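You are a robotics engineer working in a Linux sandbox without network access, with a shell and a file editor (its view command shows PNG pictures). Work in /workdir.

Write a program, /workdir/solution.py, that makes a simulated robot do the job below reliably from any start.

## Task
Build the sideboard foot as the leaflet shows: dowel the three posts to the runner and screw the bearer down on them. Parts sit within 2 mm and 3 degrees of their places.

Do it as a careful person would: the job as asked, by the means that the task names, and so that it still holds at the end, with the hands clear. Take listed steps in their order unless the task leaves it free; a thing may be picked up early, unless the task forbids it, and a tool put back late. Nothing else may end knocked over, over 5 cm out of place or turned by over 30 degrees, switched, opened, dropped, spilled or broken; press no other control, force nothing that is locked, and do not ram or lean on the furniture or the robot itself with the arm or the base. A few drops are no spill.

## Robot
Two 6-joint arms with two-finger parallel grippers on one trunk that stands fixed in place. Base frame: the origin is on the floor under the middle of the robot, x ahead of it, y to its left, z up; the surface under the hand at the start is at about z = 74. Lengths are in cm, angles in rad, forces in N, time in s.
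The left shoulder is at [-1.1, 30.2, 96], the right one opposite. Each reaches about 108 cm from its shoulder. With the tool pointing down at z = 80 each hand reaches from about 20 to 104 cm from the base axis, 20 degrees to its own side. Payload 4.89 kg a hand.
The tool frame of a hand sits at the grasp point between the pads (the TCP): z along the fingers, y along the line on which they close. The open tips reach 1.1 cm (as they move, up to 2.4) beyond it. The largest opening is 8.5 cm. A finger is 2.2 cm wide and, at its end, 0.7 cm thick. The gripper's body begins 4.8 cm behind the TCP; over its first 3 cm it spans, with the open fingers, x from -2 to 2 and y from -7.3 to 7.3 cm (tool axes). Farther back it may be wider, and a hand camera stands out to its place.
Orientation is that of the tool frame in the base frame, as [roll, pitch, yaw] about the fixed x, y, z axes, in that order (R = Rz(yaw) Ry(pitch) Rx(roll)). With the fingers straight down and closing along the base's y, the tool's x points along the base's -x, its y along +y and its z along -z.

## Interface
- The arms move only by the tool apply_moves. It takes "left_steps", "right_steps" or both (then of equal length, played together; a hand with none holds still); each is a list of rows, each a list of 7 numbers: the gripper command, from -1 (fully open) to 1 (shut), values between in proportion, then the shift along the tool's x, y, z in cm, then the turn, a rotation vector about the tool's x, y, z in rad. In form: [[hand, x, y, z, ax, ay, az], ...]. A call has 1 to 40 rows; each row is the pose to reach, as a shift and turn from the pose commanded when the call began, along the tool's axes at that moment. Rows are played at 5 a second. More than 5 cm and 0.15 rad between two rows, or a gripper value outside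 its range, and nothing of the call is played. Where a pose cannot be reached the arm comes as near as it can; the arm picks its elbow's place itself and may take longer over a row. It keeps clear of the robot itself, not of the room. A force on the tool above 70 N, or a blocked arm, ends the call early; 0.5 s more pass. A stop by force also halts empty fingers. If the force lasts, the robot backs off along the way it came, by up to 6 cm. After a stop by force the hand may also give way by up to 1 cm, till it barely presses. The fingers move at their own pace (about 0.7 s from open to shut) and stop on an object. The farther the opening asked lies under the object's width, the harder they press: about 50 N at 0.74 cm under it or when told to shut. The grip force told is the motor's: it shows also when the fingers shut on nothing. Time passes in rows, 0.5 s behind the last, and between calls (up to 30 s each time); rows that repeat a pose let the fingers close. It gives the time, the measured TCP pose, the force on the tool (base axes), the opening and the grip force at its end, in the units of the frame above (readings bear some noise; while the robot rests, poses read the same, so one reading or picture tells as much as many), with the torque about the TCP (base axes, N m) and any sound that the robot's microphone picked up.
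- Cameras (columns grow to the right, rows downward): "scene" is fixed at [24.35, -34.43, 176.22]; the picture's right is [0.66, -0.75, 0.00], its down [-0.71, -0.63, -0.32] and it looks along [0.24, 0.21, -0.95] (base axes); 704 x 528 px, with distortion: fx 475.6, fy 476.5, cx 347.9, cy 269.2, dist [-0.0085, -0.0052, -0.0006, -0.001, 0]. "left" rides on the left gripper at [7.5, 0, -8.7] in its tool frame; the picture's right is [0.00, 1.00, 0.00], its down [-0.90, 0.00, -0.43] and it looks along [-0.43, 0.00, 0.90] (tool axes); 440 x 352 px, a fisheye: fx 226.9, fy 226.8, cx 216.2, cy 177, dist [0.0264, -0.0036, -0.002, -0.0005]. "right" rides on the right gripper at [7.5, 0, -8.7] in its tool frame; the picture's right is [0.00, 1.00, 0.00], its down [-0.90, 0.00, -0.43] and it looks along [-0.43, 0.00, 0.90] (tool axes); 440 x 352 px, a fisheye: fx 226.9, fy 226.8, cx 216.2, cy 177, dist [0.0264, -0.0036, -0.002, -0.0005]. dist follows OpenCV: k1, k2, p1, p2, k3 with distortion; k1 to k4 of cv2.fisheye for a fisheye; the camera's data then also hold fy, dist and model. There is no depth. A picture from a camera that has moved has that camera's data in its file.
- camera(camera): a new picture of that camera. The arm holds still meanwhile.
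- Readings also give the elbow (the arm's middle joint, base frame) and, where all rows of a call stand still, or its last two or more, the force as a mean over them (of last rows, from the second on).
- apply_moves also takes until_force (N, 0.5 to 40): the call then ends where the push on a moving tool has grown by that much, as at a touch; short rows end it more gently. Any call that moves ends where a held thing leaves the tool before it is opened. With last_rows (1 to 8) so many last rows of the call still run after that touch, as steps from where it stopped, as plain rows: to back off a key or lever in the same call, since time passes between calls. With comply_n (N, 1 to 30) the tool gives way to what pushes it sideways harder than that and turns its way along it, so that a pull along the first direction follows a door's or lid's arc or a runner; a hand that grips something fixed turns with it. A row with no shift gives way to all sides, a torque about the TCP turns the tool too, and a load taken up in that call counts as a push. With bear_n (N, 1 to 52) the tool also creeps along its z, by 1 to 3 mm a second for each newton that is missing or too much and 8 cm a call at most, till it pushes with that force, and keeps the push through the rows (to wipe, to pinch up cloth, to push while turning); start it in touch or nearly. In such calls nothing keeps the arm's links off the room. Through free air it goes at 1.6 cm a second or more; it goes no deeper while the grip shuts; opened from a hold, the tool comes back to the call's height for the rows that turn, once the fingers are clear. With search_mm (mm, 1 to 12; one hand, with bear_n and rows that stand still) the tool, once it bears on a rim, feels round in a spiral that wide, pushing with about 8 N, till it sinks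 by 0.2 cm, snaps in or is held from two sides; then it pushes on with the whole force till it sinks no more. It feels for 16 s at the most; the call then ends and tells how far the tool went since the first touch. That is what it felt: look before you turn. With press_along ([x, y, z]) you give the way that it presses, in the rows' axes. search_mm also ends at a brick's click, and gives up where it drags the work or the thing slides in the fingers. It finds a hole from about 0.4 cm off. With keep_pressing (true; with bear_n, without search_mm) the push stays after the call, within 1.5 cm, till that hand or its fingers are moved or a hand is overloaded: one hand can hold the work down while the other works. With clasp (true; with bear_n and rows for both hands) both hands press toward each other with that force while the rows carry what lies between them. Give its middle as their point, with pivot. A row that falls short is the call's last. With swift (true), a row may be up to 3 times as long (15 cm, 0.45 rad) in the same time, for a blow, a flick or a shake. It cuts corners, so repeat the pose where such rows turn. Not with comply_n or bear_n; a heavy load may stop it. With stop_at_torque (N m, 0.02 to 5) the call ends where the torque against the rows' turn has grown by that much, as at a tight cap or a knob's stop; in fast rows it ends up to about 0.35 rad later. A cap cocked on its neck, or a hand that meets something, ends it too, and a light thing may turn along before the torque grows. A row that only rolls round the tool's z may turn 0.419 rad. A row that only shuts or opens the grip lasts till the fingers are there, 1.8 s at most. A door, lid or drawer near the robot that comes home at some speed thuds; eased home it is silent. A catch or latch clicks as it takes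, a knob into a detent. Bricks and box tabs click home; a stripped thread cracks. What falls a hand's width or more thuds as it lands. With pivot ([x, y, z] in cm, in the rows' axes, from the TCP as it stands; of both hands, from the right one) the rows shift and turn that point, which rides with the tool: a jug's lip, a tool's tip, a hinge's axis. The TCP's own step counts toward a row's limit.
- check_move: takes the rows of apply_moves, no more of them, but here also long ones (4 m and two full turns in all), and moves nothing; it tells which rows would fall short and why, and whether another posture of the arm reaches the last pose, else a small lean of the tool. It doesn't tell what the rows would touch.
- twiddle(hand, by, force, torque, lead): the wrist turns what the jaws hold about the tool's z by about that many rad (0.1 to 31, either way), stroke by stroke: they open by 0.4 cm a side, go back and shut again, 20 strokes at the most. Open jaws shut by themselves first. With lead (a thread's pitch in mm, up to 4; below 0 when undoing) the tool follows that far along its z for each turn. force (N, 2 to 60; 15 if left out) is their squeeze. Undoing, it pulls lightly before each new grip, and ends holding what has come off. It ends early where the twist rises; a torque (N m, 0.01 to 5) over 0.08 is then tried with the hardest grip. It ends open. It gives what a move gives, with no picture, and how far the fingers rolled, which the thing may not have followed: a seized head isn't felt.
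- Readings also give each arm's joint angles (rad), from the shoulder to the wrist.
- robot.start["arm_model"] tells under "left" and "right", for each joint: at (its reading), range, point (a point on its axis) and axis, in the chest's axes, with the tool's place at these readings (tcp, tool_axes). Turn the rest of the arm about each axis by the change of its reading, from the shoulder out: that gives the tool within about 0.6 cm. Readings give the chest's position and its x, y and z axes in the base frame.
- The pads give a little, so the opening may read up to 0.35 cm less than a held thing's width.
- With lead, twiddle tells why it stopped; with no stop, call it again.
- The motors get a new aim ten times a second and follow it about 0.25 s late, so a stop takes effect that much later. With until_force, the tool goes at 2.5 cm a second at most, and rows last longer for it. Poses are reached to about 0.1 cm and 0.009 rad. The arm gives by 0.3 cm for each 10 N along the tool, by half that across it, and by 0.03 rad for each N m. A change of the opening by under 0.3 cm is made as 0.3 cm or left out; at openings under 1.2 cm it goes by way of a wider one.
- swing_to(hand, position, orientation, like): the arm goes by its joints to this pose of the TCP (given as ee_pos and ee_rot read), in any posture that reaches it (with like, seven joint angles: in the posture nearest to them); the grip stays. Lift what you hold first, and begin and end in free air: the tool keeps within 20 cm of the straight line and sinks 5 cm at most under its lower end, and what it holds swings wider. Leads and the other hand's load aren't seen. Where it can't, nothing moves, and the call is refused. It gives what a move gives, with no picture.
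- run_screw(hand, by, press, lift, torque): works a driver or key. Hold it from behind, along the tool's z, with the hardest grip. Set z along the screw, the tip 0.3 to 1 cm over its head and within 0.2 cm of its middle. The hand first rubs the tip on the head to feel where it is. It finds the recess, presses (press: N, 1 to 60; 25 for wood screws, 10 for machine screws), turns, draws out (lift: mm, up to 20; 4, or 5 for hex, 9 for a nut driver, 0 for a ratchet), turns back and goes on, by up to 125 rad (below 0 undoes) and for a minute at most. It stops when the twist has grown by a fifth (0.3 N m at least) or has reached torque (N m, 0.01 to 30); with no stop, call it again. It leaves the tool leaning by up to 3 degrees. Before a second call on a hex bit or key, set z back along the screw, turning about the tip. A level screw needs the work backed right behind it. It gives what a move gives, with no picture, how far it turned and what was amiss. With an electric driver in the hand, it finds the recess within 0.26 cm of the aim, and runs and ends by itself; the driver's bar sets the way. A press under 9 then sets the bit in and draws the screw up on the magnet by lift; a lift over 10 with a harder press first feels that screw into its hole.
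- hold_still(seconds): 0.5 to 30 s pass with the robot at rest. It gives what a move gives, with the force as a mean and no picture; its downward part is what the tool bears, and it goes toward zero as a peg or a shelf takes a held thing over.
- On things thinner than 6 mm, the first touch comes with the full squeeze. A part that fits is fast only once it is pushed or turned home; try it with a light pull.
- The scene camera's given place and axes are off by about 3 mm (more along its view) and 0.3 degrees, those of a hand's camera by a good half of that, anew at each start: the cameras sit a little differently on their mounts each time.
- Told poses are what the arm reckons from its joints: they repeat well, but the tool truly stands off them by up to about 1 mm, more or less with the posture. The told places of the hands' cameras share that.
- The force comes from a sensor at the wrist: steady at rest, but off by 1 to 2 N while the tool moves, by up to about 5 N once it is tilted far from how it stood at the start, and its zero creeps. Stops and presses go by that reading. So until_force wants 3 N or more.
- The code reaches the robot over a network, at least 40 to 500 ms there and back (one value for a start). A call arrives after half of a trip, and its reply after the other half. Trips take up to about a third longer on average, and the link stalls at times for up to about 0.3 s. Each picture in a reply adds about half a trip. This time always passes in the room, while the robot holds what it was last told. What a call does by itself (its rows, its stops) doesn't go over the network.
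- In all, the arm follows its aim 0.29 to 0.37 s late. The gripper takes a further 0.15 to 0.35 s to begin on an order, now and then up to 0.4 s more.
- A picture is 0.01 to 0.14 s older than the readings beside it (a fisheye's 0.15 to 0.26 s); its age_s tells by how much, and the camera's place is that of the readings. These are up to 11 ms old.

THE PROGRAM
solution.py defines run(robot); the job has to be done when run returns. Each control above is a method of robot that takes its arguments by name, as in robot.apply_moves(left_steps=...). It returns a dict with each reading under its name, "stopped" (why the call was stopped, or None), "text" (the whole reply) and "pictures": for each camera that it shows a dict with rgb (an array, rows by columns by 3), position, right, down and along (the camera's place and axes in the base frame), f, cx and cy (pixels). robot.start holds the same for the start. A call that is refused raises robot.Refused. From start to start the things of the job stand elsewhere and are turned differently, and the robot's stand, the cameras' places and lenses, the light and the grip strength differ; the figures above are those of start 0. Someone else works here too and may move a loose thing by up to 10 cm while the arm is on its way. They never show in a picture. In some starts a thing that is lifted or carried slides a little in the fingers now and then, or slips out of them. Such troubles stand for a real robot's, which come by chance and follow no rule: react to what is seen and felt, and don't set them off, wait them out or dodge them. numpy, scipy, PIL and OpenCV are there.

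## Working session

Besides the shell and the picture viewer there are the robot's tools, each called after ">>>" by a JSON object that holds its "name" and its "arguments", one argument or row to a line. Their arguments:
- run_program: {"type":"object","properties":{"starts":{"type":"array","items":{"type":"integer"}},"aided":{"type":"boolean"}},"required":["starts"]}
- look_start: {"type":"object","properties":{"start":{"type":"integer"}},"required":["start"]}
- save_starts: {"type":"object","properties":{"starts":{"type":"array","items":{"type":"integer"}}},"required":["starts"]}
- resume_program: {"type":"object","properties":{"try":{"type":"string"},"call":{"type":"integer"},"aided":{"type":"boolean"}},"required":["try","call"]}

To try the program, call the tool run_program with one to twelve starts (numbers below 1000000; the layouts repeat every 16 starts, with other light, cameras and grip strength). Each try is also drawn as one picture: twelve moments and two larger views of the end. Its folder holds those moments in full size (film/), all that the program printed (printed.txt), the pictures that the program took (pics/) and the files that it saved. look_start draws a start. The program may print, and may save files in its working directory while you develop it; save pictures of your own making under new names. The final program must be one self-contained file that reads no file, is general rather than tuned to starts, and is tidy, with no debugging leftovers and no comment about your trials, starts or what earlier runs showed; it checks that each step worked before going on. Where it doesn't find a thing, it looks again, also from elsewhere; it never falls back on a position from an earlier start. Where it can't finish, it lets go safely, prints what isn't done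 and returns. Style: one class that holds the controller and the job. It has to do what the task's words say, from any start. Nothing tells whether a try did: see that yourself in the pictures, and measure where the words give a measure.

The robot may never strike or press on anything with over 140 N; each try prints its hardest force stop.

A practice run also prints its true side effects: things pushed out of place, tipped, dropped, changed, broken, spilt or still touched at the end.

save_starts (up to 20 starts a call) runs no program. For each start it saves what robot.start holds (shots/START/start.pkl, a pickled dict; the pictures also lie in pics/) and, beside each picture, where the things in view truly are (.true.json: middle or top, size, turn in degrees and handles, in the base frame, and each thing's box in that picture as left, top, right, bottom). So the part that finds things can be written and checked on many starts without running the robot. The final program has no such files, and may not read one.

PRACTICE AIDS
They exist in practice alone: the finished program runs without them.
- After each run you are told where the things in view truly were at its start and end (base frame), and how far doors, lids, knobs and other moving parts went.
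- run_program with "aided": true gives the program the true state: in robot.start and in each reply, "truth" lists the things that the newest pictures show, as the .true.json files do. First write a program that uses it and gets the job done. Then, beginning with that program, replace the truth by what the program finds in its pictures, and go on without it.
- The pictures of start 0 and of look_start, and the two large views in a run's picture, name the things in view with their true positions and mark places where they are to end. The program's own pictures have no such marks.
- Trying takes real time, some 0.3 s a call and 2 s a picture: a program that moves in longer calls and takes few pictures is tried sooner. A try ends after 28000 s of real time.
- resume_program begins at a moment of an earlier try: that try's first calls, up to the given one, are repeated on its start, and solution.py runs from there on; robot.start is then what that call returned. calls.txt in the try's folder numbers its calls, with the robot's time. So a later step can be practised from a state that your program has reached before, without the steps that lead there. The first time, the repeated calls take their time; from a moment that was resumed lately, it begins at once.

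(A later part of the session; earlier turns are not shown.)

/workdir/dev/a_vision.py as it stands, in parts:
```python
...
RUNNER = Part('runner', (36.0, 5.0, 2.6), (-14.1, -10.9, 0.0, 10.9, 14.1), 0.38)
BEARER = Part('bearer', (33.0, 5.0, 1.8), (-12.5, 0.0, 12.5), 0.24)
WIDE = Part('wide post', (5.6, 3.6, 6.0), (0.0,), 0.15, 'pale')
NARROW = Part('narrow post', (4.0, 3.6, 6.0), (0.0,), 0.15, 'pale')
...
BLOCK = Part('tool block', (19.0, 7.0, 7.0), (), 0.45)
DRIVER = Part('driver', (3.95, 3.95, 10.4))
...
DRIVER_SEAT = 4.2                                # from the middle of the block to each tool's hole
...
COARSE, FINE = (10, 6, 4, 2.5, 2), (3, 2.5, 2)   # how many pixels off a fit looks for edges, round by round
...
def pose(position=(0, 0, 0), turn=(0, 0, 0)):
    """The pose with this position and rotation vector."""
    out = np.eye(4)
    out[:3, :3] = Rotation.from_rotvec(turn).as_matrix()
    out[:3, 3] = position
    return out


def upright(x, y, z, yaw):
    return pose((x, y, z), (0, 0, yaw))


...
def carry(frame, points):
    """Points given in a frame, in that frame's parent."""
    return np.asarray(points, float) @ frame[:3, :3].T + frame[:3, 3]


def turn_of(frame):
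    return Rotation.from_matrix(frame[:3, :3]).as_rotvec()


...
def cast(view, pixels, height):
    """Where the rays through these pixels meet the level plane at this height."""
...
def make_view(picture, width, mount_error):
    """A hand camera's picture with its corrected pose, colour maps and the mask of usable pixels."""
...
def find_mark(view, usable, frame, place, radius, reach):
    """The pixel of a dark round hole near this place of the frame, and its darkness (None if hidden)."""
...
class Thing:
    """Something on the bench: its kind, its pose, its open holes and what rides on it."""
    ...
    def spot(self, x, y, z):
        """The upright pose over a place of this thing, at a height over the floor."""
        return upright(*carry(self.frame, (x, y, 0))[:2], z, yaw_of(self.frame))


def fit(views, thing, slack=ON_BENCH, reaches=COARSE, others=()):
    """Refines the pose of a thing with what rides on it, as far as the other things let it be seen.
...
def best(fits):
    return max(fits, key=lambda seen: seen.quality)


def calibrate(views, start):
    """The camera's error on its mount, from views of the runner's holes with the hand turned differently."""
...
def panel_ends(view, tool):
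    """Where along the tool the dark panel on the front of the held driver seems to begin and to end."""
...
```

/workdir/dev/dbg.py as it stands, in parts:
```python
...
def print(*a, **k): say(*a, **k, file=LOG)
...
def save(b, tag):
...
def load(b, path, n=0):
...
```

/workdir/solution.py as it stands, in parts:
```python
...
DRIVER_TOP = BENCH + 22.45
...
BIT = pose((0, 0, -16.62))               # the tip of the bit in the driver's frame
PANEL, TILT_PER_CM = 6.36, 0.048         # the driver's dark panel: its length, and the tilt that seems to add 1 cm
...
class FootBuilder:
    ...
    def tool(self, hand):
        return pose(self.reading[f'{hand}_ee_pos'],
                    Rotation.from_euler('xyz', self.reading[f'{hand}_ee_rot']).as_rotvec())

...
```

View /workdir/dev/d213.png

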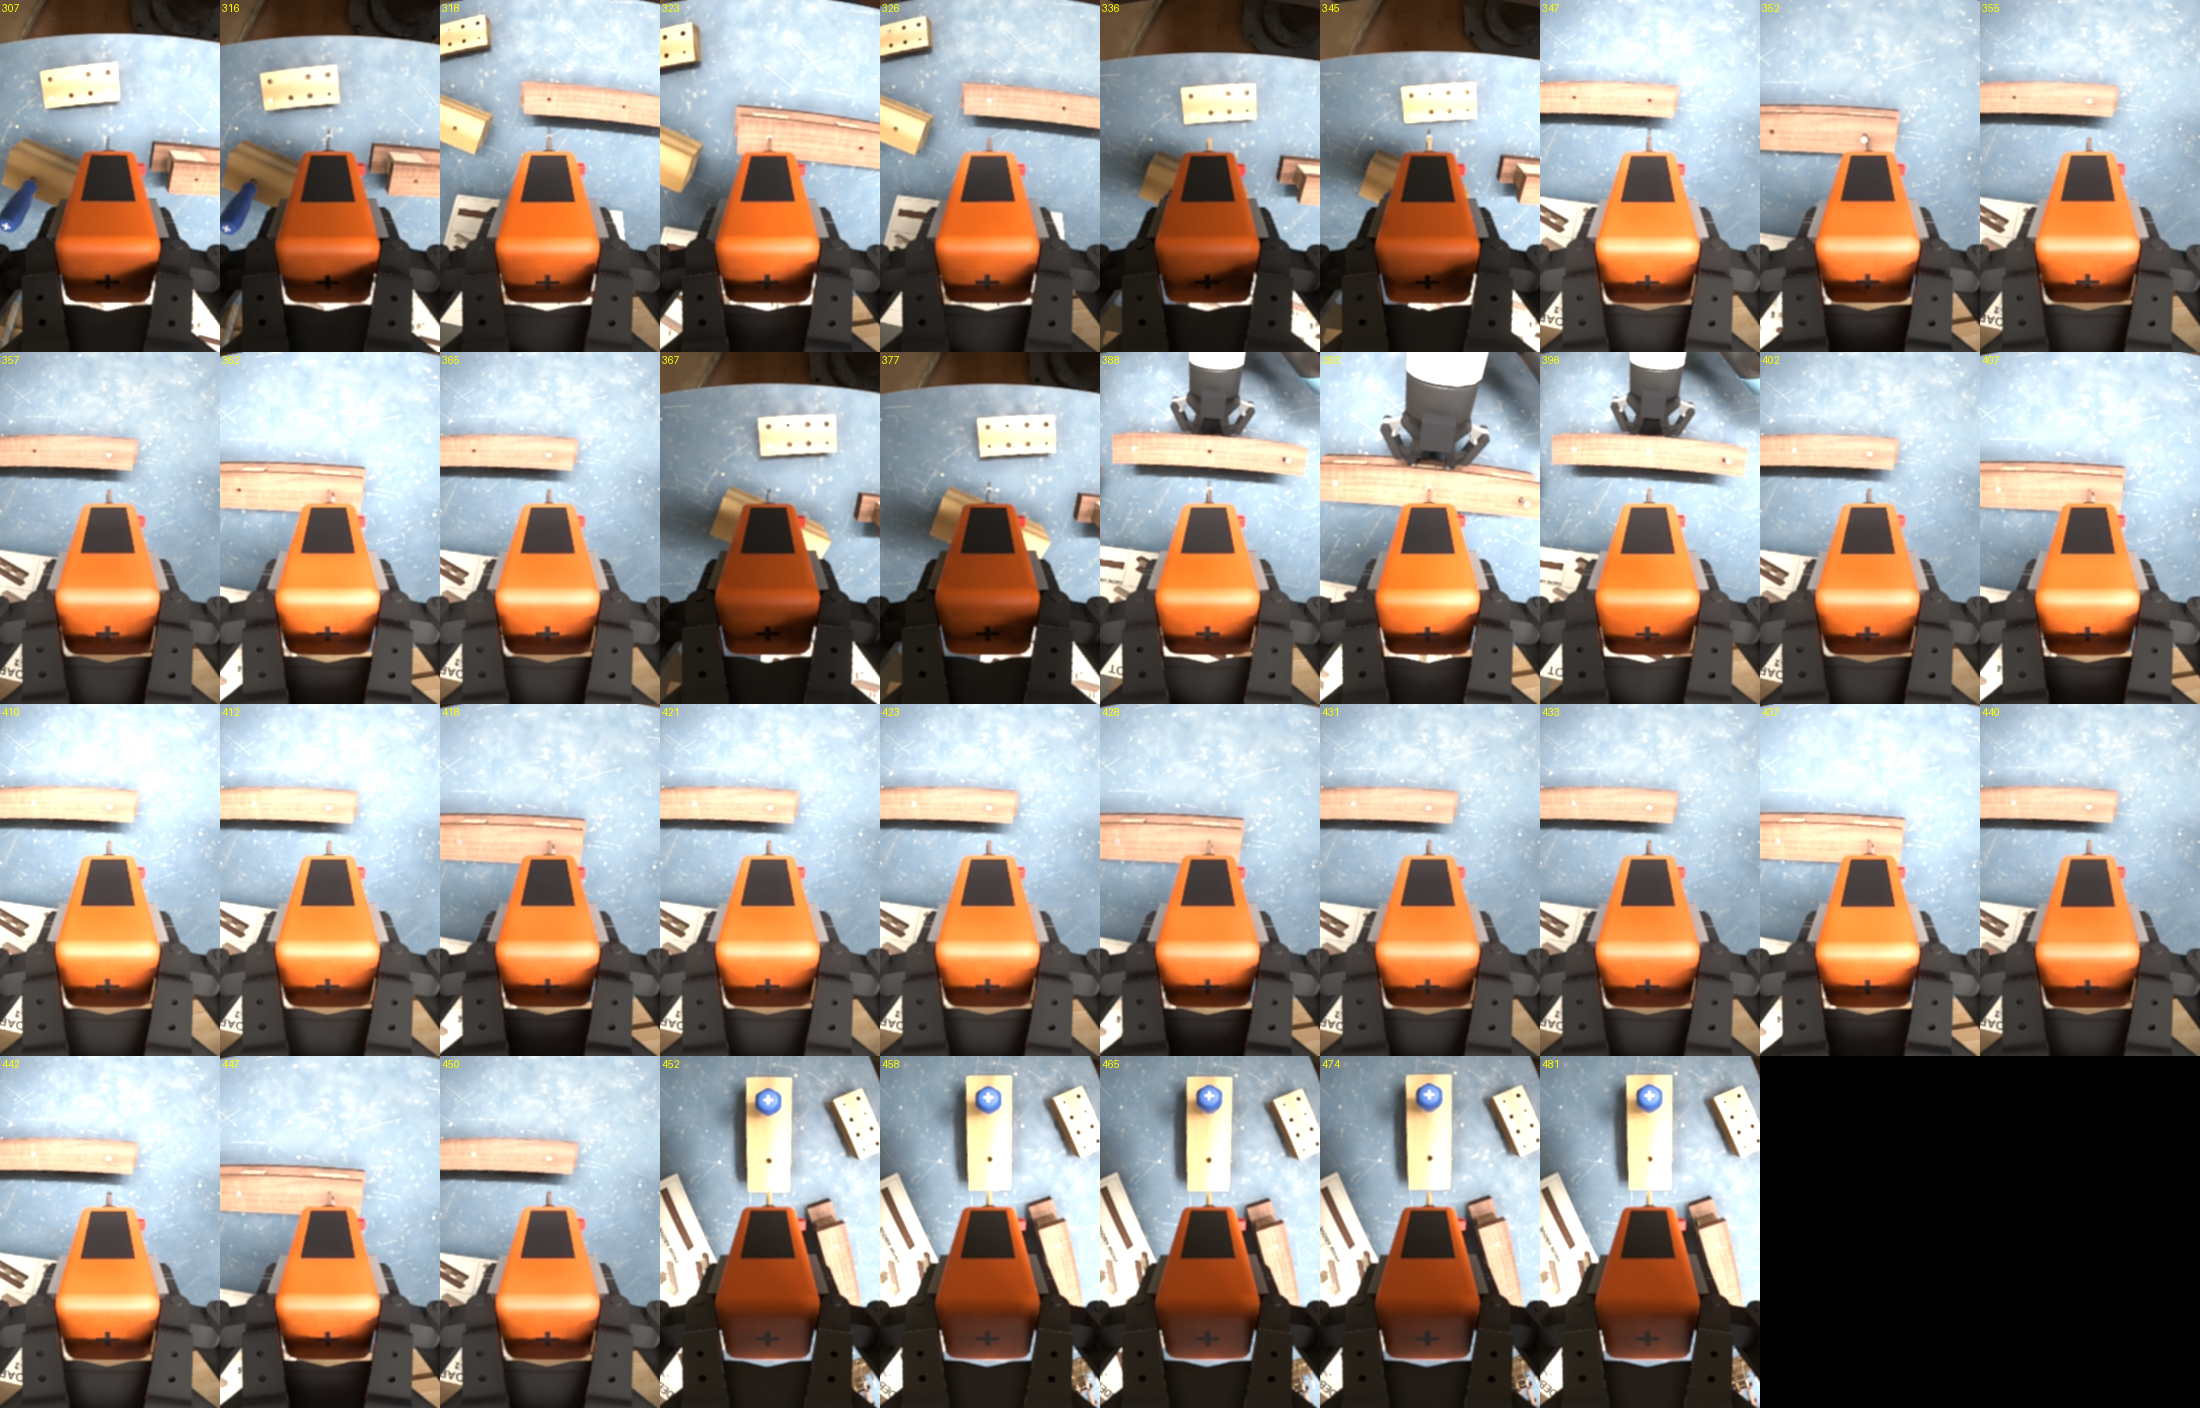

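```bash
cd /workdir; cat dev/t52.py | head -60; ls runs/063_start213 runs/063_start213/film; ls runs/063_start213/pics/*.png | head -60 | xargs -n1 basename | tr '\n' ' '; cat runs/063_start213/pics/481_right.json; grep -n 'def calibrate' -A28 dev/a_vision.py; grep -n 'def make_view' -A22 dev/a_vision.py; grep -n 'def find_mark' -A30 dev/a_vision.py
```

```text
import pickle,sys,glob,re,numpy as np
def rb(f):
    T=pickle.load(open(f,'rb')).get('truth') or []
    r=[t for t in T if t['name']=='foot runner']; b=[t for t in T if t['name']=='foot bearer']
    return (r[0],b[0]) if r and b else None
for d in sorted(glob.glob('runs/0[3-6]*')):
    try: L=open(d+'/log.txt').read().split('\n')
    except: continue
    vs=sorted(int(f[-7:-4]) for f in glob.glob(d+'/v*.pkl')); out=[]
    for i,l in enumerate(L):
        if 'run_driver<drive_screw' in l:
            n=int(l.split()[0][1:]); p=np.array(re.search(r'\[(.*?)\]',l)[1].split(),float)
            a=next((x for x in (rb(f'{d}/v{k:03d}.pkl') for k in reversed([k for k in vs if n-12<k<n])) if x),None)
            b=next((x for x in (rb(f'{d}/v{k:03d}.pkl') for k in [k for k in vs if n<k<n+12]) if x),None)
            if a and b:
                yaw=np.radians(a[0]['yaw']); ax=np.array([np.cos(yaw),np.sin(yaw)]); ay=np.array([-ax[1],ax[0]])
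                x=(p[:2]-a[0]['centre'][:2])@ax
                dr=(np.array(b[0]['centre'])-a[0]['centre'])[:2]@ay; db=(np.array(b[1]['centre'])-a[1]['centre'])[:2]@ay
                out.append(f"{'R' if x>5 else 'L' if x<-5 else 'M'}{'+' if 'twist' in l else '-'} {dr:+.1f}/{db:+.1f} ({b[0]['yaw']-a[0]['yaw']:+.0f}/{b[1]['yaw']-a[1]['yaw']:+.0f})")
    if out: print(d[5:],' | '.join(out))
runs/063_start213:
calls.txt
film
film.png
pics
printed.txt
solution.py

runs/063_start213/film:
00_0s.png
01_49s.png
02_78s.png
03_116s.png
04_166s.png
05_212s.png
06_294s.png
07_366s.png
08_548s.png
09_879s.png
10_1027s.png
11_1296s.png
000_left.png 000_right.png 000_scene.png 003_left.png 004_right.png 007_left.png 008_right.png 010_left.png 011_right.png 015_left.png 018_left.png 021_left.png 023_left.png 026_left.png 028_left.png 031_left.png 033_left.png 037_right.png 040_right.png 043_right.png 045_right.png 048_right.png 051_right.png 053_right.png 055_right.png 059_right.png 068_right.png 084_right.png 093_right.png 113_left.png 120_left.png 121_left.png 125_left.png 139_right.png 147_right.png 164_left.png 171_left.png 172_left.png 175_left.png 189_right.png 198_right.png 212_right.png 220_right.png 235_left.png 243_left.png 244_left.png 247_left.png 259_left.png 261_left.png 267_left.png 279_left.png 281_left.png 287_left.png 293_left.png 297_right.png 299_right.png 304_right.png 307_right.png 316_right.png 318_right.png {"position": [51.94, -41.14, 118.04], "right": [-0.9089, 0.4171, 0.0001], "down": [0.3748, 0.8165, 0.439], "along": [0.183, 0.399, -0.8985], "f": 226.9, "cx": 216.2, "cy": 177.0, "fy": 226.8, "dist": [0.0264, -0.0036, -0.002, -0.0005], "model": "fisheye", "age_s": 0.192}365:def calibrate(views, start):
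366-    """The camera's error on its mount, from views of the runner's holes with the hand turned differently."""
367-    values = np.zeros(9)
368-    spread = np.array([0.15, 0.15, 0.15, 0.004, 0.004, 0.004, 2, 2, 0.2])
369-
370-    def unpack(trial):
371-        return pose(trial[:3], trial[3:6]), start @ upright(trial[6], trial[7], 0, trial[8])
372-
373-    for reach in (6, 4, 3, 2):
374-        error, frame = unpack(values)
375-        for view in views:
376-            view.frame = view.told @ error
377-        seen = [observe(view, view.usable, RUNNER, frame, reach, RUNNER.marks) for view in views]
378-
379-        def residuals(trial):
380-            error, frame = unpack(trial)
381-            return np.concatenate([s.weights * soften(misfit(v, s, frame, v.told @ error), max(0.7, reach / 4))
382-                                   for v, s in zip(views, seen)] + [trial / spread])
383-
384-        values = least_squares(residuals, values, method='lm', x_scale=spread).x
385-    error, frame = unpack(values)
386-    errors = np.concatenate([misfit(v, s, frame, v.told @ error)[s.edges:] for v, s in zip(views, seen)])
387-    return error, frame, errors
388-
389-
390-# ---------------------------------------------------------------------------------------- searching
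391-
392-def plan_grid(step, area=AREA):
393-    return np.stack(np.meshgrid(np.arange(area[0], area[1], step), np.arange(area[2], area[3], step),
135:def make_view(picture, width, mount_error):
136-    """A hand camera's picture with its corrected pose, colour maps and the mask of usable pixels."""
137-    told = np.eye(4)
138-    left, _, right = np.linalg.svd(np.array([picture['right'], picture['down'], picture['along']], float).T)
139-    told[:3, :3], told[:3, 3] = left @ right, picture['position']
140-    view = Record(told=told, frame=told @ mount_error, tool=told @ inverse(MOUNT),
141-                  dist=np.array(picture['dist'], float), centre=np.array([picture['cx'], picture['cy']]),
142-                  focal=np.array([picture['f'], picture['fy']]))
143-    rgb = cv2.GaussianBlur(picture['rgb'].astype(np.float32), (0, 0), 0.7)
144-    rows, columns = np.indices(rgb.shape[:2])
145-    usable = ((np.hypot(columns - view.centre[0], rows - view.centre[1]) < 1.04 * view.focal[0])
146-              & (rows < view.centre[1] + 0.56 * view.focal[1])).astype(np.uint8)
147-    usable[:2] = usable[:, :2] = usable[:, -2:] = 0
148-    for (low, high), side in product(finger_boxes(width), (1, -1)):
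149-        cover(view, usable, carry(view.tool, np.array(list(product(*zip(low, high)))) * (1, side, 1)))
150-    view.usable = usable.astype(np.float32)
151-    red, green, blue = rgb[usable > 0].T
152-    blueness = (blue - red) / (blue + red + 20)
153-    bench = np.median(rgb[usable > 0][blueness > 0.55 * np.percentile(blueness, 92)], axis=0)
154-    view.rgb = rgb * (BENCH_TINT * bench[1] / bench).astype(np.float32)
155-    view.light = np.log(rgb.mean(axis=2) + 8)
156-    view.warmth = (view.rgb[..., 0] - view.rgb[..., 2]) / (view.rgb[..., 0] + view.rgb[..., 2] + 20)
157-    glare = np.clip((rgb.min(axis=2) - 215) / 25, 0, 1)
239:def find_mark(view, usable, frame, place, radius, reach):
240-    """The pixel of a dark round hole near this place of the frame, and its darkness (None if hidden)."""
241-    step = 0.03
242-    line = np.arange(-int((reach + 2.2 * radius) / step), int((reach + 2.2 * radius) / step) + 1) * step
243-    patch = np.stack([*np.meshgrid(line, line, indexing='ij'), np.zeros((len(line),) * 2)], -1) + place
244-    pixels = project(view, carry(frame, patch))
245-    middle = len(line) // 2
246-    near = slice(middle - int(1.4 * radius / step), middle + int(1.4 * radius / step) + 1)
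247-    if sample(usable, pixels[near, near]).min() < 0.99:
248-        return None, None
249-    light = sample(view.light, pixels)
250-    level = np.median(light)
251-    dark = np.clip(level - light, -0.2, 0.75) * (sample(usable, pixels) > 0.99)
252-    score = cv2.GaussianBlur(dark, (0, 0), 0.6 * radius / step) - cv2.GaussianBlur(dark, (0, 0), 1.4 * radius / step)
253-    window = np.hypot(*np.meshgrid(line, line)) <= reach
254-    row, column = np.unravel_index(np.argmax(np.where(window, score, -1)), score.shape)
255-    if np.hypot(line[row], line[column]) > reach - 1.5 * step:
256-        return None, 0.0
257-    cuts = score[row - 1:row + 2, column], score[row, column - 1:column + 2]
258-    shift = [peak(np.array([cut]))[0][0] - 1 for cut in cuts]
259-    spot = np.add(place, (line[row] + step * shift[0], line[column] + step * shift[1], 0))
260-    return project(view, carry(frame, spot)), float(score[row, column])
261-
262-
263-def observe(view, usable, part, frame, reach, marks):
264-    """The edge points and holes of a part found in a view, as constraints along pixel directions.
265-
266-    Each has votes for the part's place across and along its length; sought sums those of all in view.
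267-    """
268-    seen = find_edges(view, usable, part, frame, reach)
269-    seen.edges, seen.marks = len(seen.points), []
```

```bash
cd /workdir; cat > dev/t60.py <<'E'
import sys,json,glob,os,numpy as np
sys.path.insert(0,'.')
from PIL import Image
from solution import *
d='runs/063_start213/pics/'
def pic(n):
    p=json.load(open(d+f'{n:03d}_right.json')); p['rgb']=np.array(Image.open(d+f'{n:03d}_right.png').convert('RGB')); return p
vs=[make_view(pic(n),8.5,np.eye(4)) for n in (37,40,43,45,48)]
err,fr,mis=calibrate(vs,upright(49.8,-6.0,75.3,np.radians(-94)))
print('mount',err[:3,3].round(3),turn_of(err).round(4),fr[:3,3].round(2),len(mis),mis.std())
blk=upright(52.1,-40.7,77.5,np.radians(-114))
off=None
for f in sorted(glob.glob(d+'*_right.png')):
    n=int(os.path.basename(f)[:3])
    if n<304: continue
    v=make_view(pic(n),4.2,err)
    near,far=panel_ends(v,v.tool)
    if off is None:
        off=(2.85+v.tool[2,3]-(DRIVER_TOP-2.85))*0+ (v.tool[2,3]-(DRIVER_TOP-DRIVER.size[2]/2))-near
    ih=pose(turn=(0,TILT_PER_CM*(far-near-PANEL),0))@pose((0,0,near+off),(np.pi,0,0))
    tip=(v.tool@ih@BIT)
    s=f'{n} tool {v.tool[:3,3].round(2)} lean {np.degrees(v.tool[:2,2]).round(1)} near {near:.2f} len {far-near:.2f} tip_in_tool {(ih@BIT)[:3,3].round(2)} tip {tip[:3,3].round(2)}'
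    if n>=452:
        seen=best(fit([v],Thing(BLOCK,blk),reaches=r) for r in (COARSE,FINE))
        place=np.array([-DRIVER_SEAT,0,BLOCK.size[2]/2])
        px,dk=find_mark(v,v.usable,seen.frame,place,BLOCK.mark_radius,0.6)
        s+=f' block {seen.frame[:2,3].round(2)} q{seen.quality:.2f} hole {cast(v,px,81).round(2)} dk {dk:.2f}'
    print(s)
E
python3 dev/t60.py; grep -n '^BLOCK\|^DRIVER\|^STAND' dev/a_vision.py
```

```text
mount [ 0.037  0.008 -0.366] [-0.0013  0.0057  0.0007] [49.81 -6.09 75.3 ] 46 0.09523610177527447
304 tool [ 53.78 -36.79  93.65] lean [ 0.2 -0.3] near -0.02 len 6.20 tip_in_tool [-0.14  0.   19.02] tip [ 53.92 -36.78  74.63]
307 tool [ 41.97 -31.85 104.7 ] lean [ 0.  -0.4] near -0.04 len 6.20 tip_in_tool [-0.14  0.   19.  ] tip [ 42.13 -31.97  85.7 ]
316 tool [ 41.82 -31.95 104.67] lean [-0.3  0. ] near -0.10 len 6.22 tip_in_tool [-0.13  0.   18.94] tip [ 41.85 -31.94  85.73]
318 tool [ 52.78 -18.89 112.37] lean [-0.4  0.1] near -0.09 len 6.19 tip_in_tool [-0.15  0.   18.95] tip [ 52.8  -18.87  93.41]
323 tool [ 48.54 -19.   103.31] lean [0.  0.3] near -0.06 len 6.08 tip_in_tool [-0.25  0.   18.98] tip [ 48.79 -18.91  84.33]
326 tool [ 52.74 -18.81 112.41] lean [-0.8 -0.2] near -0.07 len 6.04 tip_in_tool [-0.29  0.   18.97] tip [ 52.77 -18.87  93.44]
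336 tool [ 39.41 -38.17 106.09] lean [-1. -0.] near -0.08 len 6.11 tip_in_tool [-0.22  0.   18.96] tip [ 39.29 -38.17  87.13]
345 tool [ 39.3  -38.07 106.11] lean [-0.4 -0.3] near -0.11 len 6.13 tip_in_tool [-0.21  0.   18.93] tip [ 39.37 -38.16  87.18]
347 tool [ 54.56   6.02 112.25] lean [-0.7 -0.1] near -0.07 len 5.96 tip_in_tool [-0.36  0.   18.97] tip [54.69  5.98 93.28]
352 tool [ 50.9    6.29 103.61] lean [-1.1  0.9] near -0.01 len 6.14 tip_in_tool [-0.2   0.   19.03] tip [50.73  6.59 84.58]
355 tool [ 54.72   6.11 112.37] lean [-1.  -0.2] near 0.00 len 6.11 tip_in_tool [-0.22  0.   19.04] tip [54.6   6.04 93.33]
357 tool [ 54.5    6.13 112.46] lean [-1.1 -0.2] near 0.00 len 6.11 tip_in_tool [-0.22  0.   19.04] tip [54.35  6.07 93.42]
362 tool [ 49.99   5.81 103.59] lean [-1.2 -0.2] near -0.02 len 6.11 tip_in_tool [-0.22  0.   19.02] tip [49.83  5.74 84.57]
365 tool [ 54.33   6.05 112.35] lean [-0.7 -0.1] near -0.03 len 6.13 tip_in_tool [-0.21  0.   19.01] tip [54.29  6.03 93.34]
367 tool [ 42.7  -40.97 104.73] lean [-0.6 -0. ] near -0.07 len 6.17 tip_in_tool [-0.17  0.   18.97] tip [ 42.66 -40.98  85.76]
377 tool [ 42.61 -40.88 104.73] lean [-0.6 -0. ] near -0.07 len 6.17 tip_in_tool [-0.17  0.   18.97] tip [ 42.59 -40.9   85.75]
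388 tool [ 53.63  -6.46 112.49] lean [-0.4 -0.3] near -0.03 len 6.11 tip_in_tool [-0.22  0.   19.01] tip [53.72 -6.55 93.48]
393 tool [ 49.64  -6.83 103.33] lean [-0.2  0.7] near -0.07 len 6.16 tip_in_tool [-0.18  0.   18.97] tip [49.75 -6.58 84.36]
396 tool [ 53.77  -6.57 112.39] lean [-0.9 -0. ] near -0.08 len 6.16 tip_in_tool [-0.18  0.   18.96] tip [53.66 -6.58 93.42]
402 tool [ 54.55   5.78 112.28] lean [-1.   0.1] near -0.09 len 6.19 tip_in_tool [-0.15  0.   18.95] tip [54.36  5.8  93.33]
407 tool [ 50.03   5.67 103.56] lean [-1.1  0. ] near -0.08 len 6.17 tip_in_tool [-0.17  0.   18.96] tip [49.84  5.68 84.6 ]
410 tool [ 54.21   6.   112.32] lean [-0.6 -0.2] near -0.07 len 6.13 tip_in_tool [-0.21  0.   18.97] tip [54.23  5.92 93.35]
412 tool [ 54.11   6.04 112.33] lean [-0.7 -0.3] near -0.07 len 6.13 tip_in_tool [-0.21  0.   18.97] tip [54.09  5.95 93.36]
418 tool [ 49.74   5.71 103.79] lean [-0.6 -0.3] near -0.08 len 6.19 tip_in_tool [-0.15  0.   18.96] tip [49.69  5.62 84.83]
421 tool [ 53.99   5.9  112.32] lean [-0.4 -0.2] near -0.08 len 6.16 tip_in_tool [-0.18  0.   18.96] tip [54.04  5.85 93.36]
423 tool [ 53.98   6.01 112.31] lean [-0.4 -0.2] near -0.08 len 6.16 tip_in_tool [-0.18  0.   18.96] tip [54.03  5.95 93.35]
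428 tool [ 49.93   5.85 103.7 ] lean [-0.8 -0.1] near -0.08 len 6.20 tip_in_tool [-0.14  0.   18.96] tip [49.81  5.82 84.74]
431 tool [ 54.07   5.96 112.33] lean [-0.5 -0. ] near -0.09 len 6.19 tip_in_tool [-0.15  0.   18.95] tip [54.06  5.95 93.38]
433 tool [ 54.08   5.92 112.36] lean [-0.5  0. ] near -0.09 len 6.19 tip_in_tool [-0.15  0.   18.95] tip [54.06  5.92 93.41]
437 tool [ 49.98   5.77 103.57] lean [-0.7 -0.1] near -0.13 len 6.22 tip_in_tool [-0.13  0.   18.91] tip [49.87  5.74 84.65]
440 tool [ 54.12   5.9  112.31] lean [-0.4  0.1] near -0.15 len 6.25 tip_in_tool [-0.1   0.   18.89] tip [54.09  5.92 93.42]
442 tool [ 54.21   5.93 112.32] lean [-0.4  0. ] near -0.14 len 6.22 tip_in_tool [-0.13  0.   18.9 ] tip [54.2   5.95 93.42]
447 tool [ 49.77   5.65 103.76] lean [-0.4  0.1] near -0.08 len 6.32 tip_in_tool [-0.03  0.   18.96] tip [49.67  5.67 84.8 ]
450 tool [ 54.19   5.89 112.37] lean [-0.4  0. ] near -0.09 len 6.28 tip_in_tool [-0.07  0.   18.95] tip [54.14  5.9  93.42]
452 tool [ 54.99 -34.11 109.35] lean [-0.2 -0.1] near -0.13 len 6.40 tip_in_tool [ 0.04  0.   18.91] tip [ 54.92 -34.18  90.44] block [ 52.05 -40.66] q0.99 hole [ 53.77 -36.8   81.  ] dk 0.33
458 tool [ 55.17 -34.   109.36] lean [-0. -0.] near -0.13 len 6.40 tip_in_tool [ 0.04  0.   18.91] tip [ 55.15 -34.04  90.44] block [ 52.05 -40.69] q0.92 hole [ 53.77 -36.81  81.  ] dk 0.31
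465 tool [ 55.   -33.93 109.46] lean [-0.1 -0.3] near -0.13 len 6.40 tip_in_tool [ 0.04  0.   18.91] tip [ 54.94 -34.07  90.55] block [ 52.07 -40.71] q0.99 hole [ 53.79 -36.82  81.  ] dk 0.32
474 tool [ 55.21 -34.14 109.42] lean [-0.1  0.5] near -0.13 len 6.40 tip_in_tool [ 0.04  0.   18.91] tip [ 55.17 -34.    90.51] block [ 52.04 -40.7 ] q1.00 hole [ 53.71 -36.83  81.  ] dk 0.34
481 tool [ 55.1  -34.25 109.41] lean [0.2 0.5] near -0.12 len 6.38 tip_in_tool [ 0.02  0.   18.92] tip [ 55.16 -34.12  90.49] block [ 52.03 -40.77] q0.95 hole [ 53.74 -36.83  81.  ] dk 0.28
28:STAND = Part('stand', (12.0, 6.0, 3.9))
29:BLOCK = Part('tool block', (19.0, 7.0, 7.0), (), 0.45)
30:DRIVER = Part('driver', (3.95, 3.95, 10.4))
32:DRIVER_SEAT = 4.2                                # from the middle of the block to each tool's hole
```

```bash
cd /workdir; python3 - <<'E'
from PIL import Image, ImageDraw
d='runs/063_start213/pics/'
sel=[297,299,304,323,352,362,407,418,428,437,447,481]
W=Image.new('RGB',(480*4,480*3))
for i,n in enumerate(sel):
    m=Image.open(d+f'{n}_right.png').convert('RGB')
    m=m.crop((176,95,256,175)).resize((480,480),Image.BICUBIC) if n>304 else m.crop((96,60,336,300)).resize((480,480),Image.BICUBIC)
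    ImageDraw.Draw(m).text((2,2),str(n),fill=(255,0,0))
    W.paste(m,((i%4)*480,(i//4)*480))
W.save('dev/d213b.png')
E
```

```text
(no output)
```

View /workdir/dev/d213b.png

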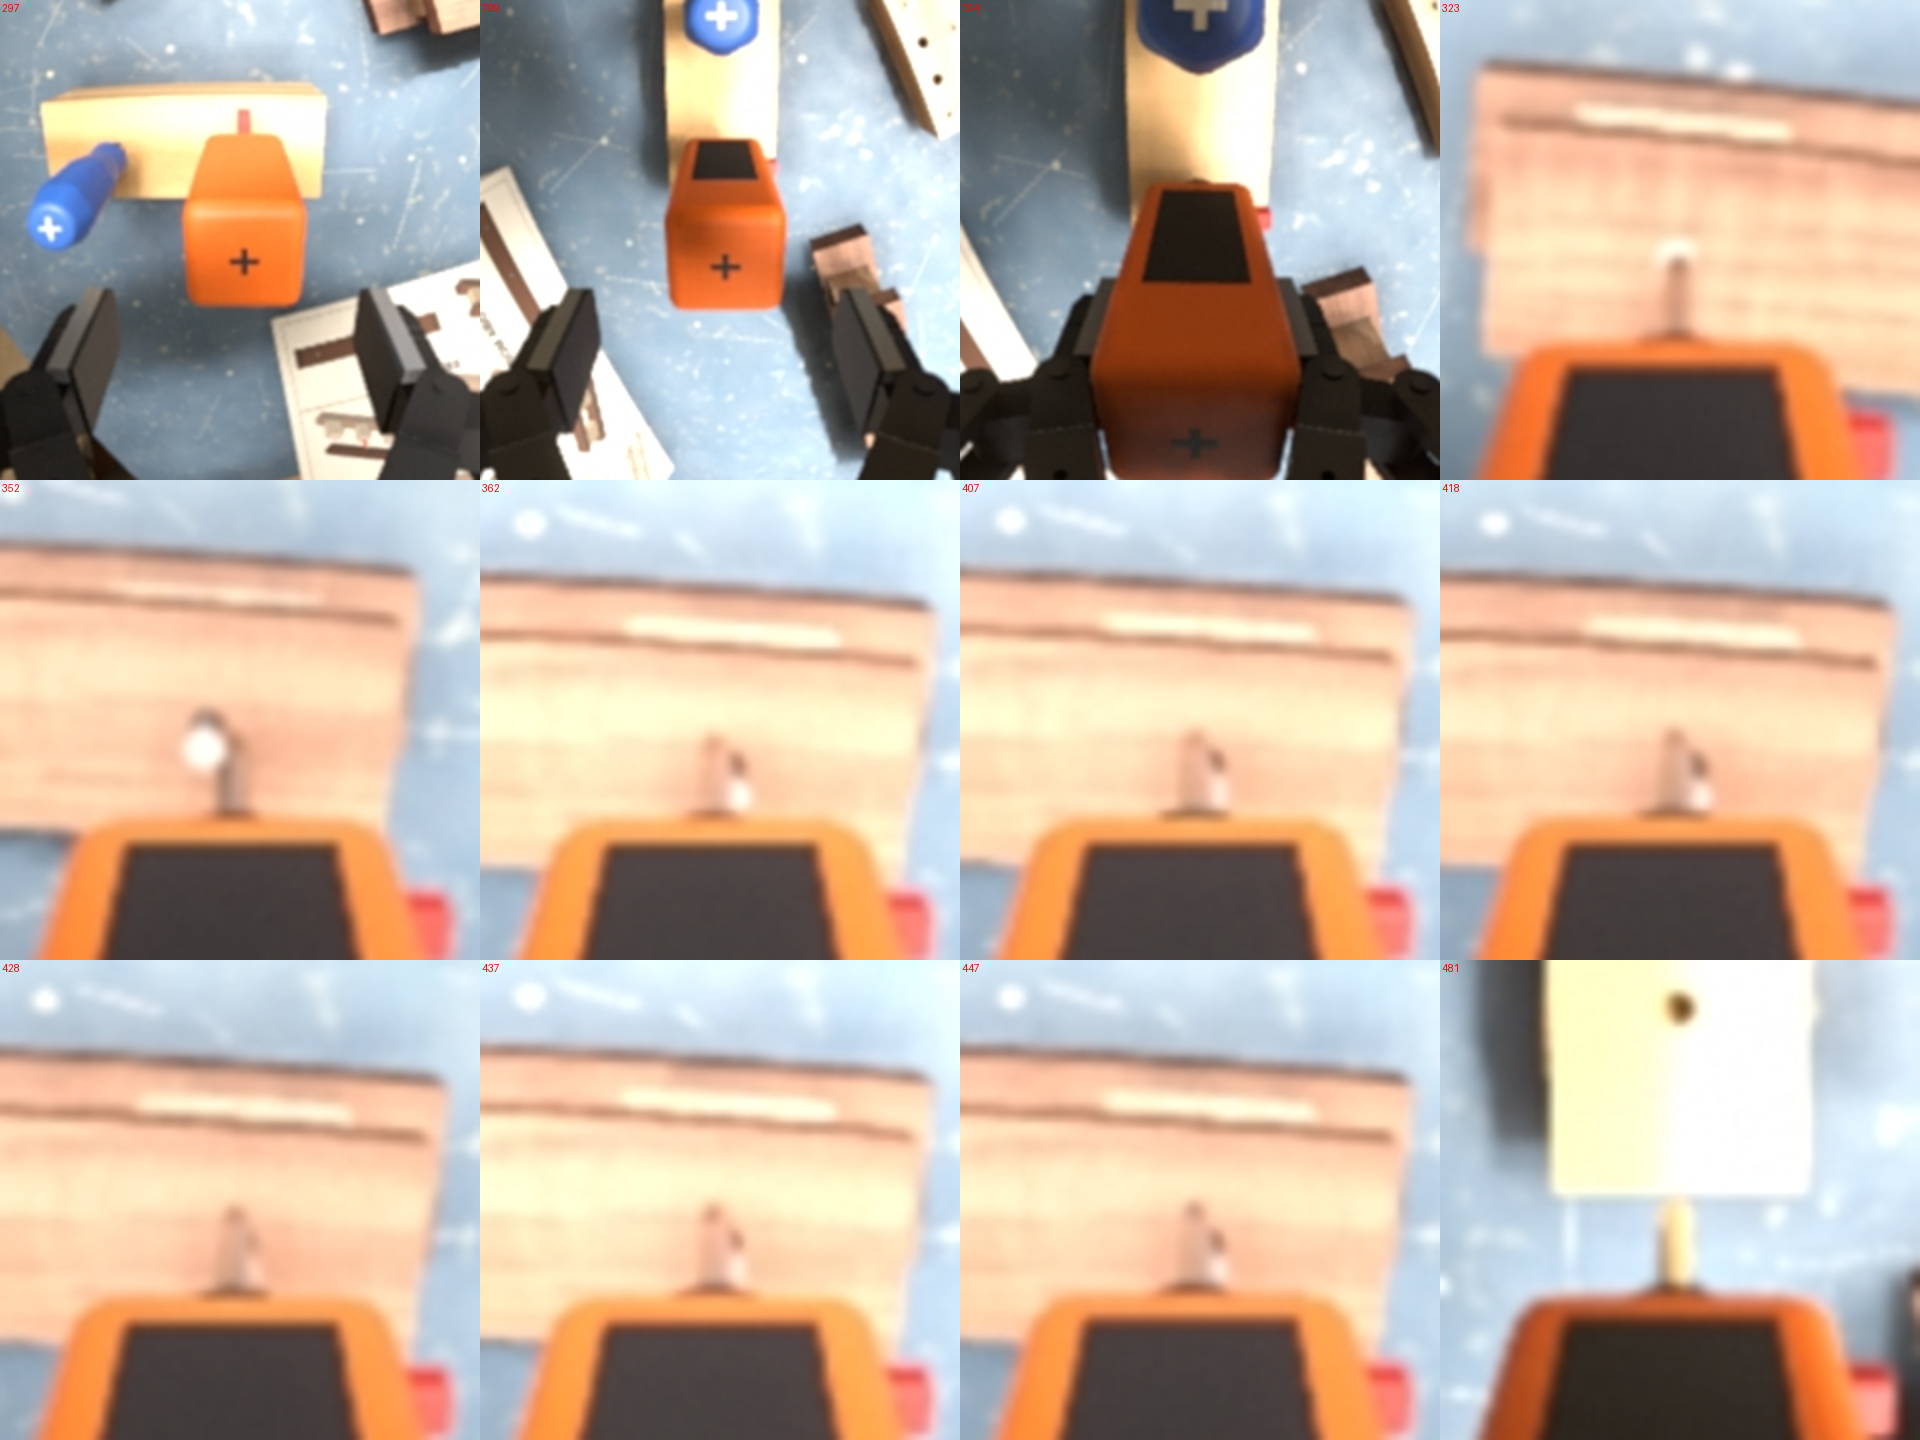

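```bash
cd /workdir; cat > dev/t61.py <<'E'
import sys,json,glob,os,numpy as np
sys.path.insert(0,'.')
from PIL import Image
from solution import *
d='runs/063_start213/pics/'
def pic(n):
    p=json.load(open(d+f'{n:03d}_right.json')); p['rgb']=np.array(Image.open(d+f'{n:03d}_right.png').convert('RGB')); return p
vs=[make_view(pic(n),8.5,np.eye(4)) for n in (37,40,43,45,48)]
err,fr,mis=calibrate(vs,upright(49.8,-6.0,75.3,np.radians(-94)))
for n in (347,355,357,365,402,410,412,421,423,431,433,440,442,450):
    v=make_view(pic(n),4.2,err)
    drv=Thing(DRIVER,v.tool@pose((0,0,2.35),(np.pi,0,0)))
    out=f'{n}'
    for dx in (0,-0.35):
        b=Thing(BEARER,upright(49.6+dx,-6.5,83.5,np.radians(-94))); b.holes=[0.0]*(n<390)+[-12.5]*(n<350)
        s=best(fit([v],b,others=[drv],reaches=r) for r in (COARSE,FINE))
        r=Thing(RUNNER,upright(49.6+dx,-6.5,75.3,np.radians(-94))); r.holes=[]
        r.riders=[b]+[Thing(p,r.spot(x,0,79.6)) for p,x in ((WIDE,-12.5),(NARROW,0),(WIDE,12.5))]
        t=best(fit([v],r,others=[drv],reaches=k) for k in (COARSE,FINE))
        out+=f' | bearer q{s.quality:.2f} L {carry(s.frame,(-12.5,0,0))[:2].round(2)} runner q{t.quality:.2f} L {carry(t.frame,(-12.5,0,0))[:2].round(2)}'
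    print(out)
E
python3 dev/t61.py; grep -n '^def fit(' -A48 dev/a_vision.py; grep -n '^class Thing' -A36 dev/a_vision.py
python3 - <<'E'
import glob,os
for d in sorted(glob.glob('runs/056*')+glob.glob('runs/063*')+glob.glob('runs/048*')+glob.glob('runs/037*')):
    L=[l.split() for l in open(d+'/calls.txt') if l[0].isdigit()]
    last=max(i for i,l in enumerate(L) if l[-1]=='run_screw') if any(l[-1]=='run_screw' for l in L) else 0
    print(d[5:],sum(l[-1]=='camera' for l in L[last:]),end='; ')
E
```

```text
347 | bearer q0.65 L [50.58  6.06] runner q0.65 L [50.58  6.06] | bearer q0.71 L [50.34  6.06] runner q0.71 L [50.34  6.06]
355 | bearer q0.76 L [50.32  6.06] runner q0.76 L [50.32  6.06] | bearer q0.75 L [50.32  6.06] runner q0.75 L [50.32  6.06]
357 | bearer q0.73 L [50.29  6.08] runner q0.73 L [50.29  6.08] | bearer q0.73 L [50.29  6.09] runner q0.73 L [50.29  6.09]
365 | bearer q0.71 L [50.21  6.06] runner q0.71 L [50.21  6.06] | bearer q0.71 L [50.21  6.06] runner q0.71 L [50.21  6.06]
402 | bearer q0.72 L [50.22  5.98] runner q0.72 L [50.22  5.98] | bearer q0.72 L [50.22  5.98] runner q0.72 L [50.22  5.98]
410 | bearer q0.67 L [50.05  5.98] runner q0.67 L [50.06  5.98] | bearer q0.67 L [50.05  5.98] runner q0.67 L [50.06  5.98]
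412 | bearer q0.67 L [50.04  5.94] runner q0.67 L [50.04  5.94] | bearer q0.67 L [50.04  5.94] runner q0.67 L [50.04  5.94]
421 | bearer q0.66 L [50.05  6.01] runner q0.66 L [50.05  6.01] | bearer q0.66 L [50.05  6.01] runner q0.66 L [50.05  6.01]
423 | bearer q0.67 L [50.04  6.  ] runner q0.67 L [50.04  6.  ] | bearer q0.67 L [50.04  6.  ] runner q0.67 L [50.04  6.  ]
431 | bearer q0.68 L [50.12  5.97] runner q0.68 L [50.12  5.97] | bearer q0.68 L [50.12  5.97] runner q0.68 L [50.12  5.97]
433 | bearer q0.68 L [50.09  5.98] runner q0.68 L [50.09  5.98] | bearer q0.67 L [50.09  5.98] runner q0.67 L [50.09  5.98]
440 | bearer q0.68 L [50.13  6.01] runner q0.68 L [50.13  6.01] | bearer q0.68 L [50.13  6.01] runner q0.68 L [50.13  6.01]
442 | bearer q0.67 L [50.11  5.97] runner q0.67 L [50.11  5.97] | bearer q0.67 L [50.11  5.97] runner q0.67 L [50.11  5.97]
450 | bearer q0.67 L [50.13  5.97] runner q0.67 L [50.13  5.97] | bearer q0.69 L [50.13  5.97] runner q0.69 L [50.13  5.97]
324:def fit(views, thing, slack=ON_BENCH, reaches=COARSE, others=()):
325-    """Refines the pose of a thing with what rides on it, as far as the other things let it be seen.
326-
327-    slack is the prior's spread along and about the thing's axes; 0 is fixed. The result's quality is
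328-    the share of the edge points and holes in view that lie where the pose puts them.
329-    """
330-    free = np.flatnonzero(slack)
331-    members = [thing] + thing.riders
332-    sights = [Record(view=view, member=member, offset=inverse(thing.frame) @ member.frame,
333-                     alone=mask_for(view, [other for other in (*members, *others) if other is not member]),
334-                     open=mask_for(view, [other for other in (*members, *others) if other.top() > member.top() + 0.1]))
335-              for view, member in product(views, members)]
336-
337-    def placed(values):
338-        change = np.zeros(6)
339-        change[free] = values
340-        return thing.frame @ pose(change[:3], change[3:])
341-
342-    def misfits(values):
343-        frame = placed(values)
344-        return [misfit(sight.view, s, frame @ sight.offset) for sight, s in zip(sights, seen)]
345-
346-    def residuals(trial):
347-        terms = [s.weights * soften(errors, max(0.7, reach / 4)) for s, errors in zip(seen, misfits(trial))]
348-        return np.concatenate(terms + [trial / np.asarray(slack)[free]])
349-
350-    values = np.zeros(len(free))
351-    for reach in reaches:
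352-        seen = [observe(sight.view, sight.alone if reach > 3 else sight.open, sight.member.part,
353-                        placed(values) @ sight.offset, reach, sight.member.holes) for sight in sights]
354-        values = least_squares(residuals, values, method='lm', max_nfev=40).x
355-    good = sum(s.votes[np.abs(errors) < 1.2].sum(axis=0) for s, errors in zip(seen, misfits(values)))
356-    sought = sum(s.sought for s in seen)
357-    return Record(part=thing.part, frame=placed(values), quality=np.mean(good / np.maximum(sought, 8)), sought=sought,
358-                  marks={x for sight, s in zip(sights, seen) if sight.member is thing for x in s.marks})
359-
360-
361-def best(fits):
362-    return max(fits, key=lambda seen: seen.quality)
363-
364-
365-def calibrate(views, start):
366-    """The camera's error on its mount, from views of the runner's holes with the hand turned differently."""
367-    values = np.zeros(9)
368-    spread = np.array([0.15, 0.15, 0.15, 0.004, 0.004, 0.004, 2, 2, 0.2])
369-
370-    def unpack(trial):
371-        return pose(trial[:3], trial[3:6]), start @ upright(trial[6], trial[7], 0, trial[8])
372-
301:class Thing:
302-    """Something on the bench: its kind, its pose, its open holes and what rides on it."""
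303-
304-    def __init__(self, part, frame):
305-        self.part, self.frame, self.holes, self.riders = part, frame, list(part.marks), []
306-        self.in_hand = self.width = None
307-
308-    def put(self, frame):
309-        for rider in self.riders:
310-            rider.put(frame @ inverse(self.frame) @ rider.frame)
311-        self.frame = frame
312-
313-    def corners(self):
314-        return carry(self.frame, np.array(list(product((-0.5, 0.5), repeat=3))) * self.part.size)
315-
316-    def top(self):
317-        return self.corners()[:, 2].max()
318-
319-    def spot(self, x, y, z):
320-        """The upright pose over a place of this thing, at a height over the floor."""
321-        return upright(*carry(self.frame, (x, y, 0))[:2], z, yaw_of(self.frame))
322-
323-
324-def fit(views, thing, slack=ON_BENCH, reaches=COARSE, others=()):
325-    """Refines the pose of a thing with what rides on it, as far as the other things let it be seen.
326-
327-    slack is the prior's spread along and about the thing's axes; 0 is fixed. The result's quality is
328-    the share of the edge points and holes in view that lie where the pose puts them.
329-    """
330-    free = np.flatnonzero(slack)
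331-    members = [thing] + thing.riders
332-    sights = [Record(view=view, member=member, offset=inverse(thing.frame) @ member.frame,
333-                     alone=mask_for(view, [other for other in (*members, *others) if other is not member]),
334-                     open=mask_for(view, [other for other in (*members, *others) if other.top() > member.top() + 0.1]))
335-              for view, member in product(views, members)]
336-
337-    def placed(values):
037_start162 6; 037_start163 6; 037_start164 6; 037_start165 6; 037_start166 6; 037_start167 6; 037_start168 6; 037_start169 6; 037_start170 6; 037_start171 6; 037_start172 6; 037_start173 6; 048_start174 6; 048_start175 6; 048_start176 8; 048_start177 36; 048_start178 6; 048_start179 6; 048_start180 6; 048_start181 6; 048_start182 6; 048_start183 6; 048_start184 6; 048_start185 6; 056_start186 6; 056_start187 6; 056_start188 6; 056_start189 7; 056_start190 6; 056_start191 6; 056_start192 6; 056_start193 4; 056_start194 7; 056_start195 6; 056_start196 6; 056_start197 8; 063_start210 6; 063_start211 7; 063_start212 6; 063_start213 7; 063_start214 6; 063_start215 6; 063_start216 6; 063_start217 6; 063_start218 6; 063_start219 6; 063_start220 6; 063_start221 6; 
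```

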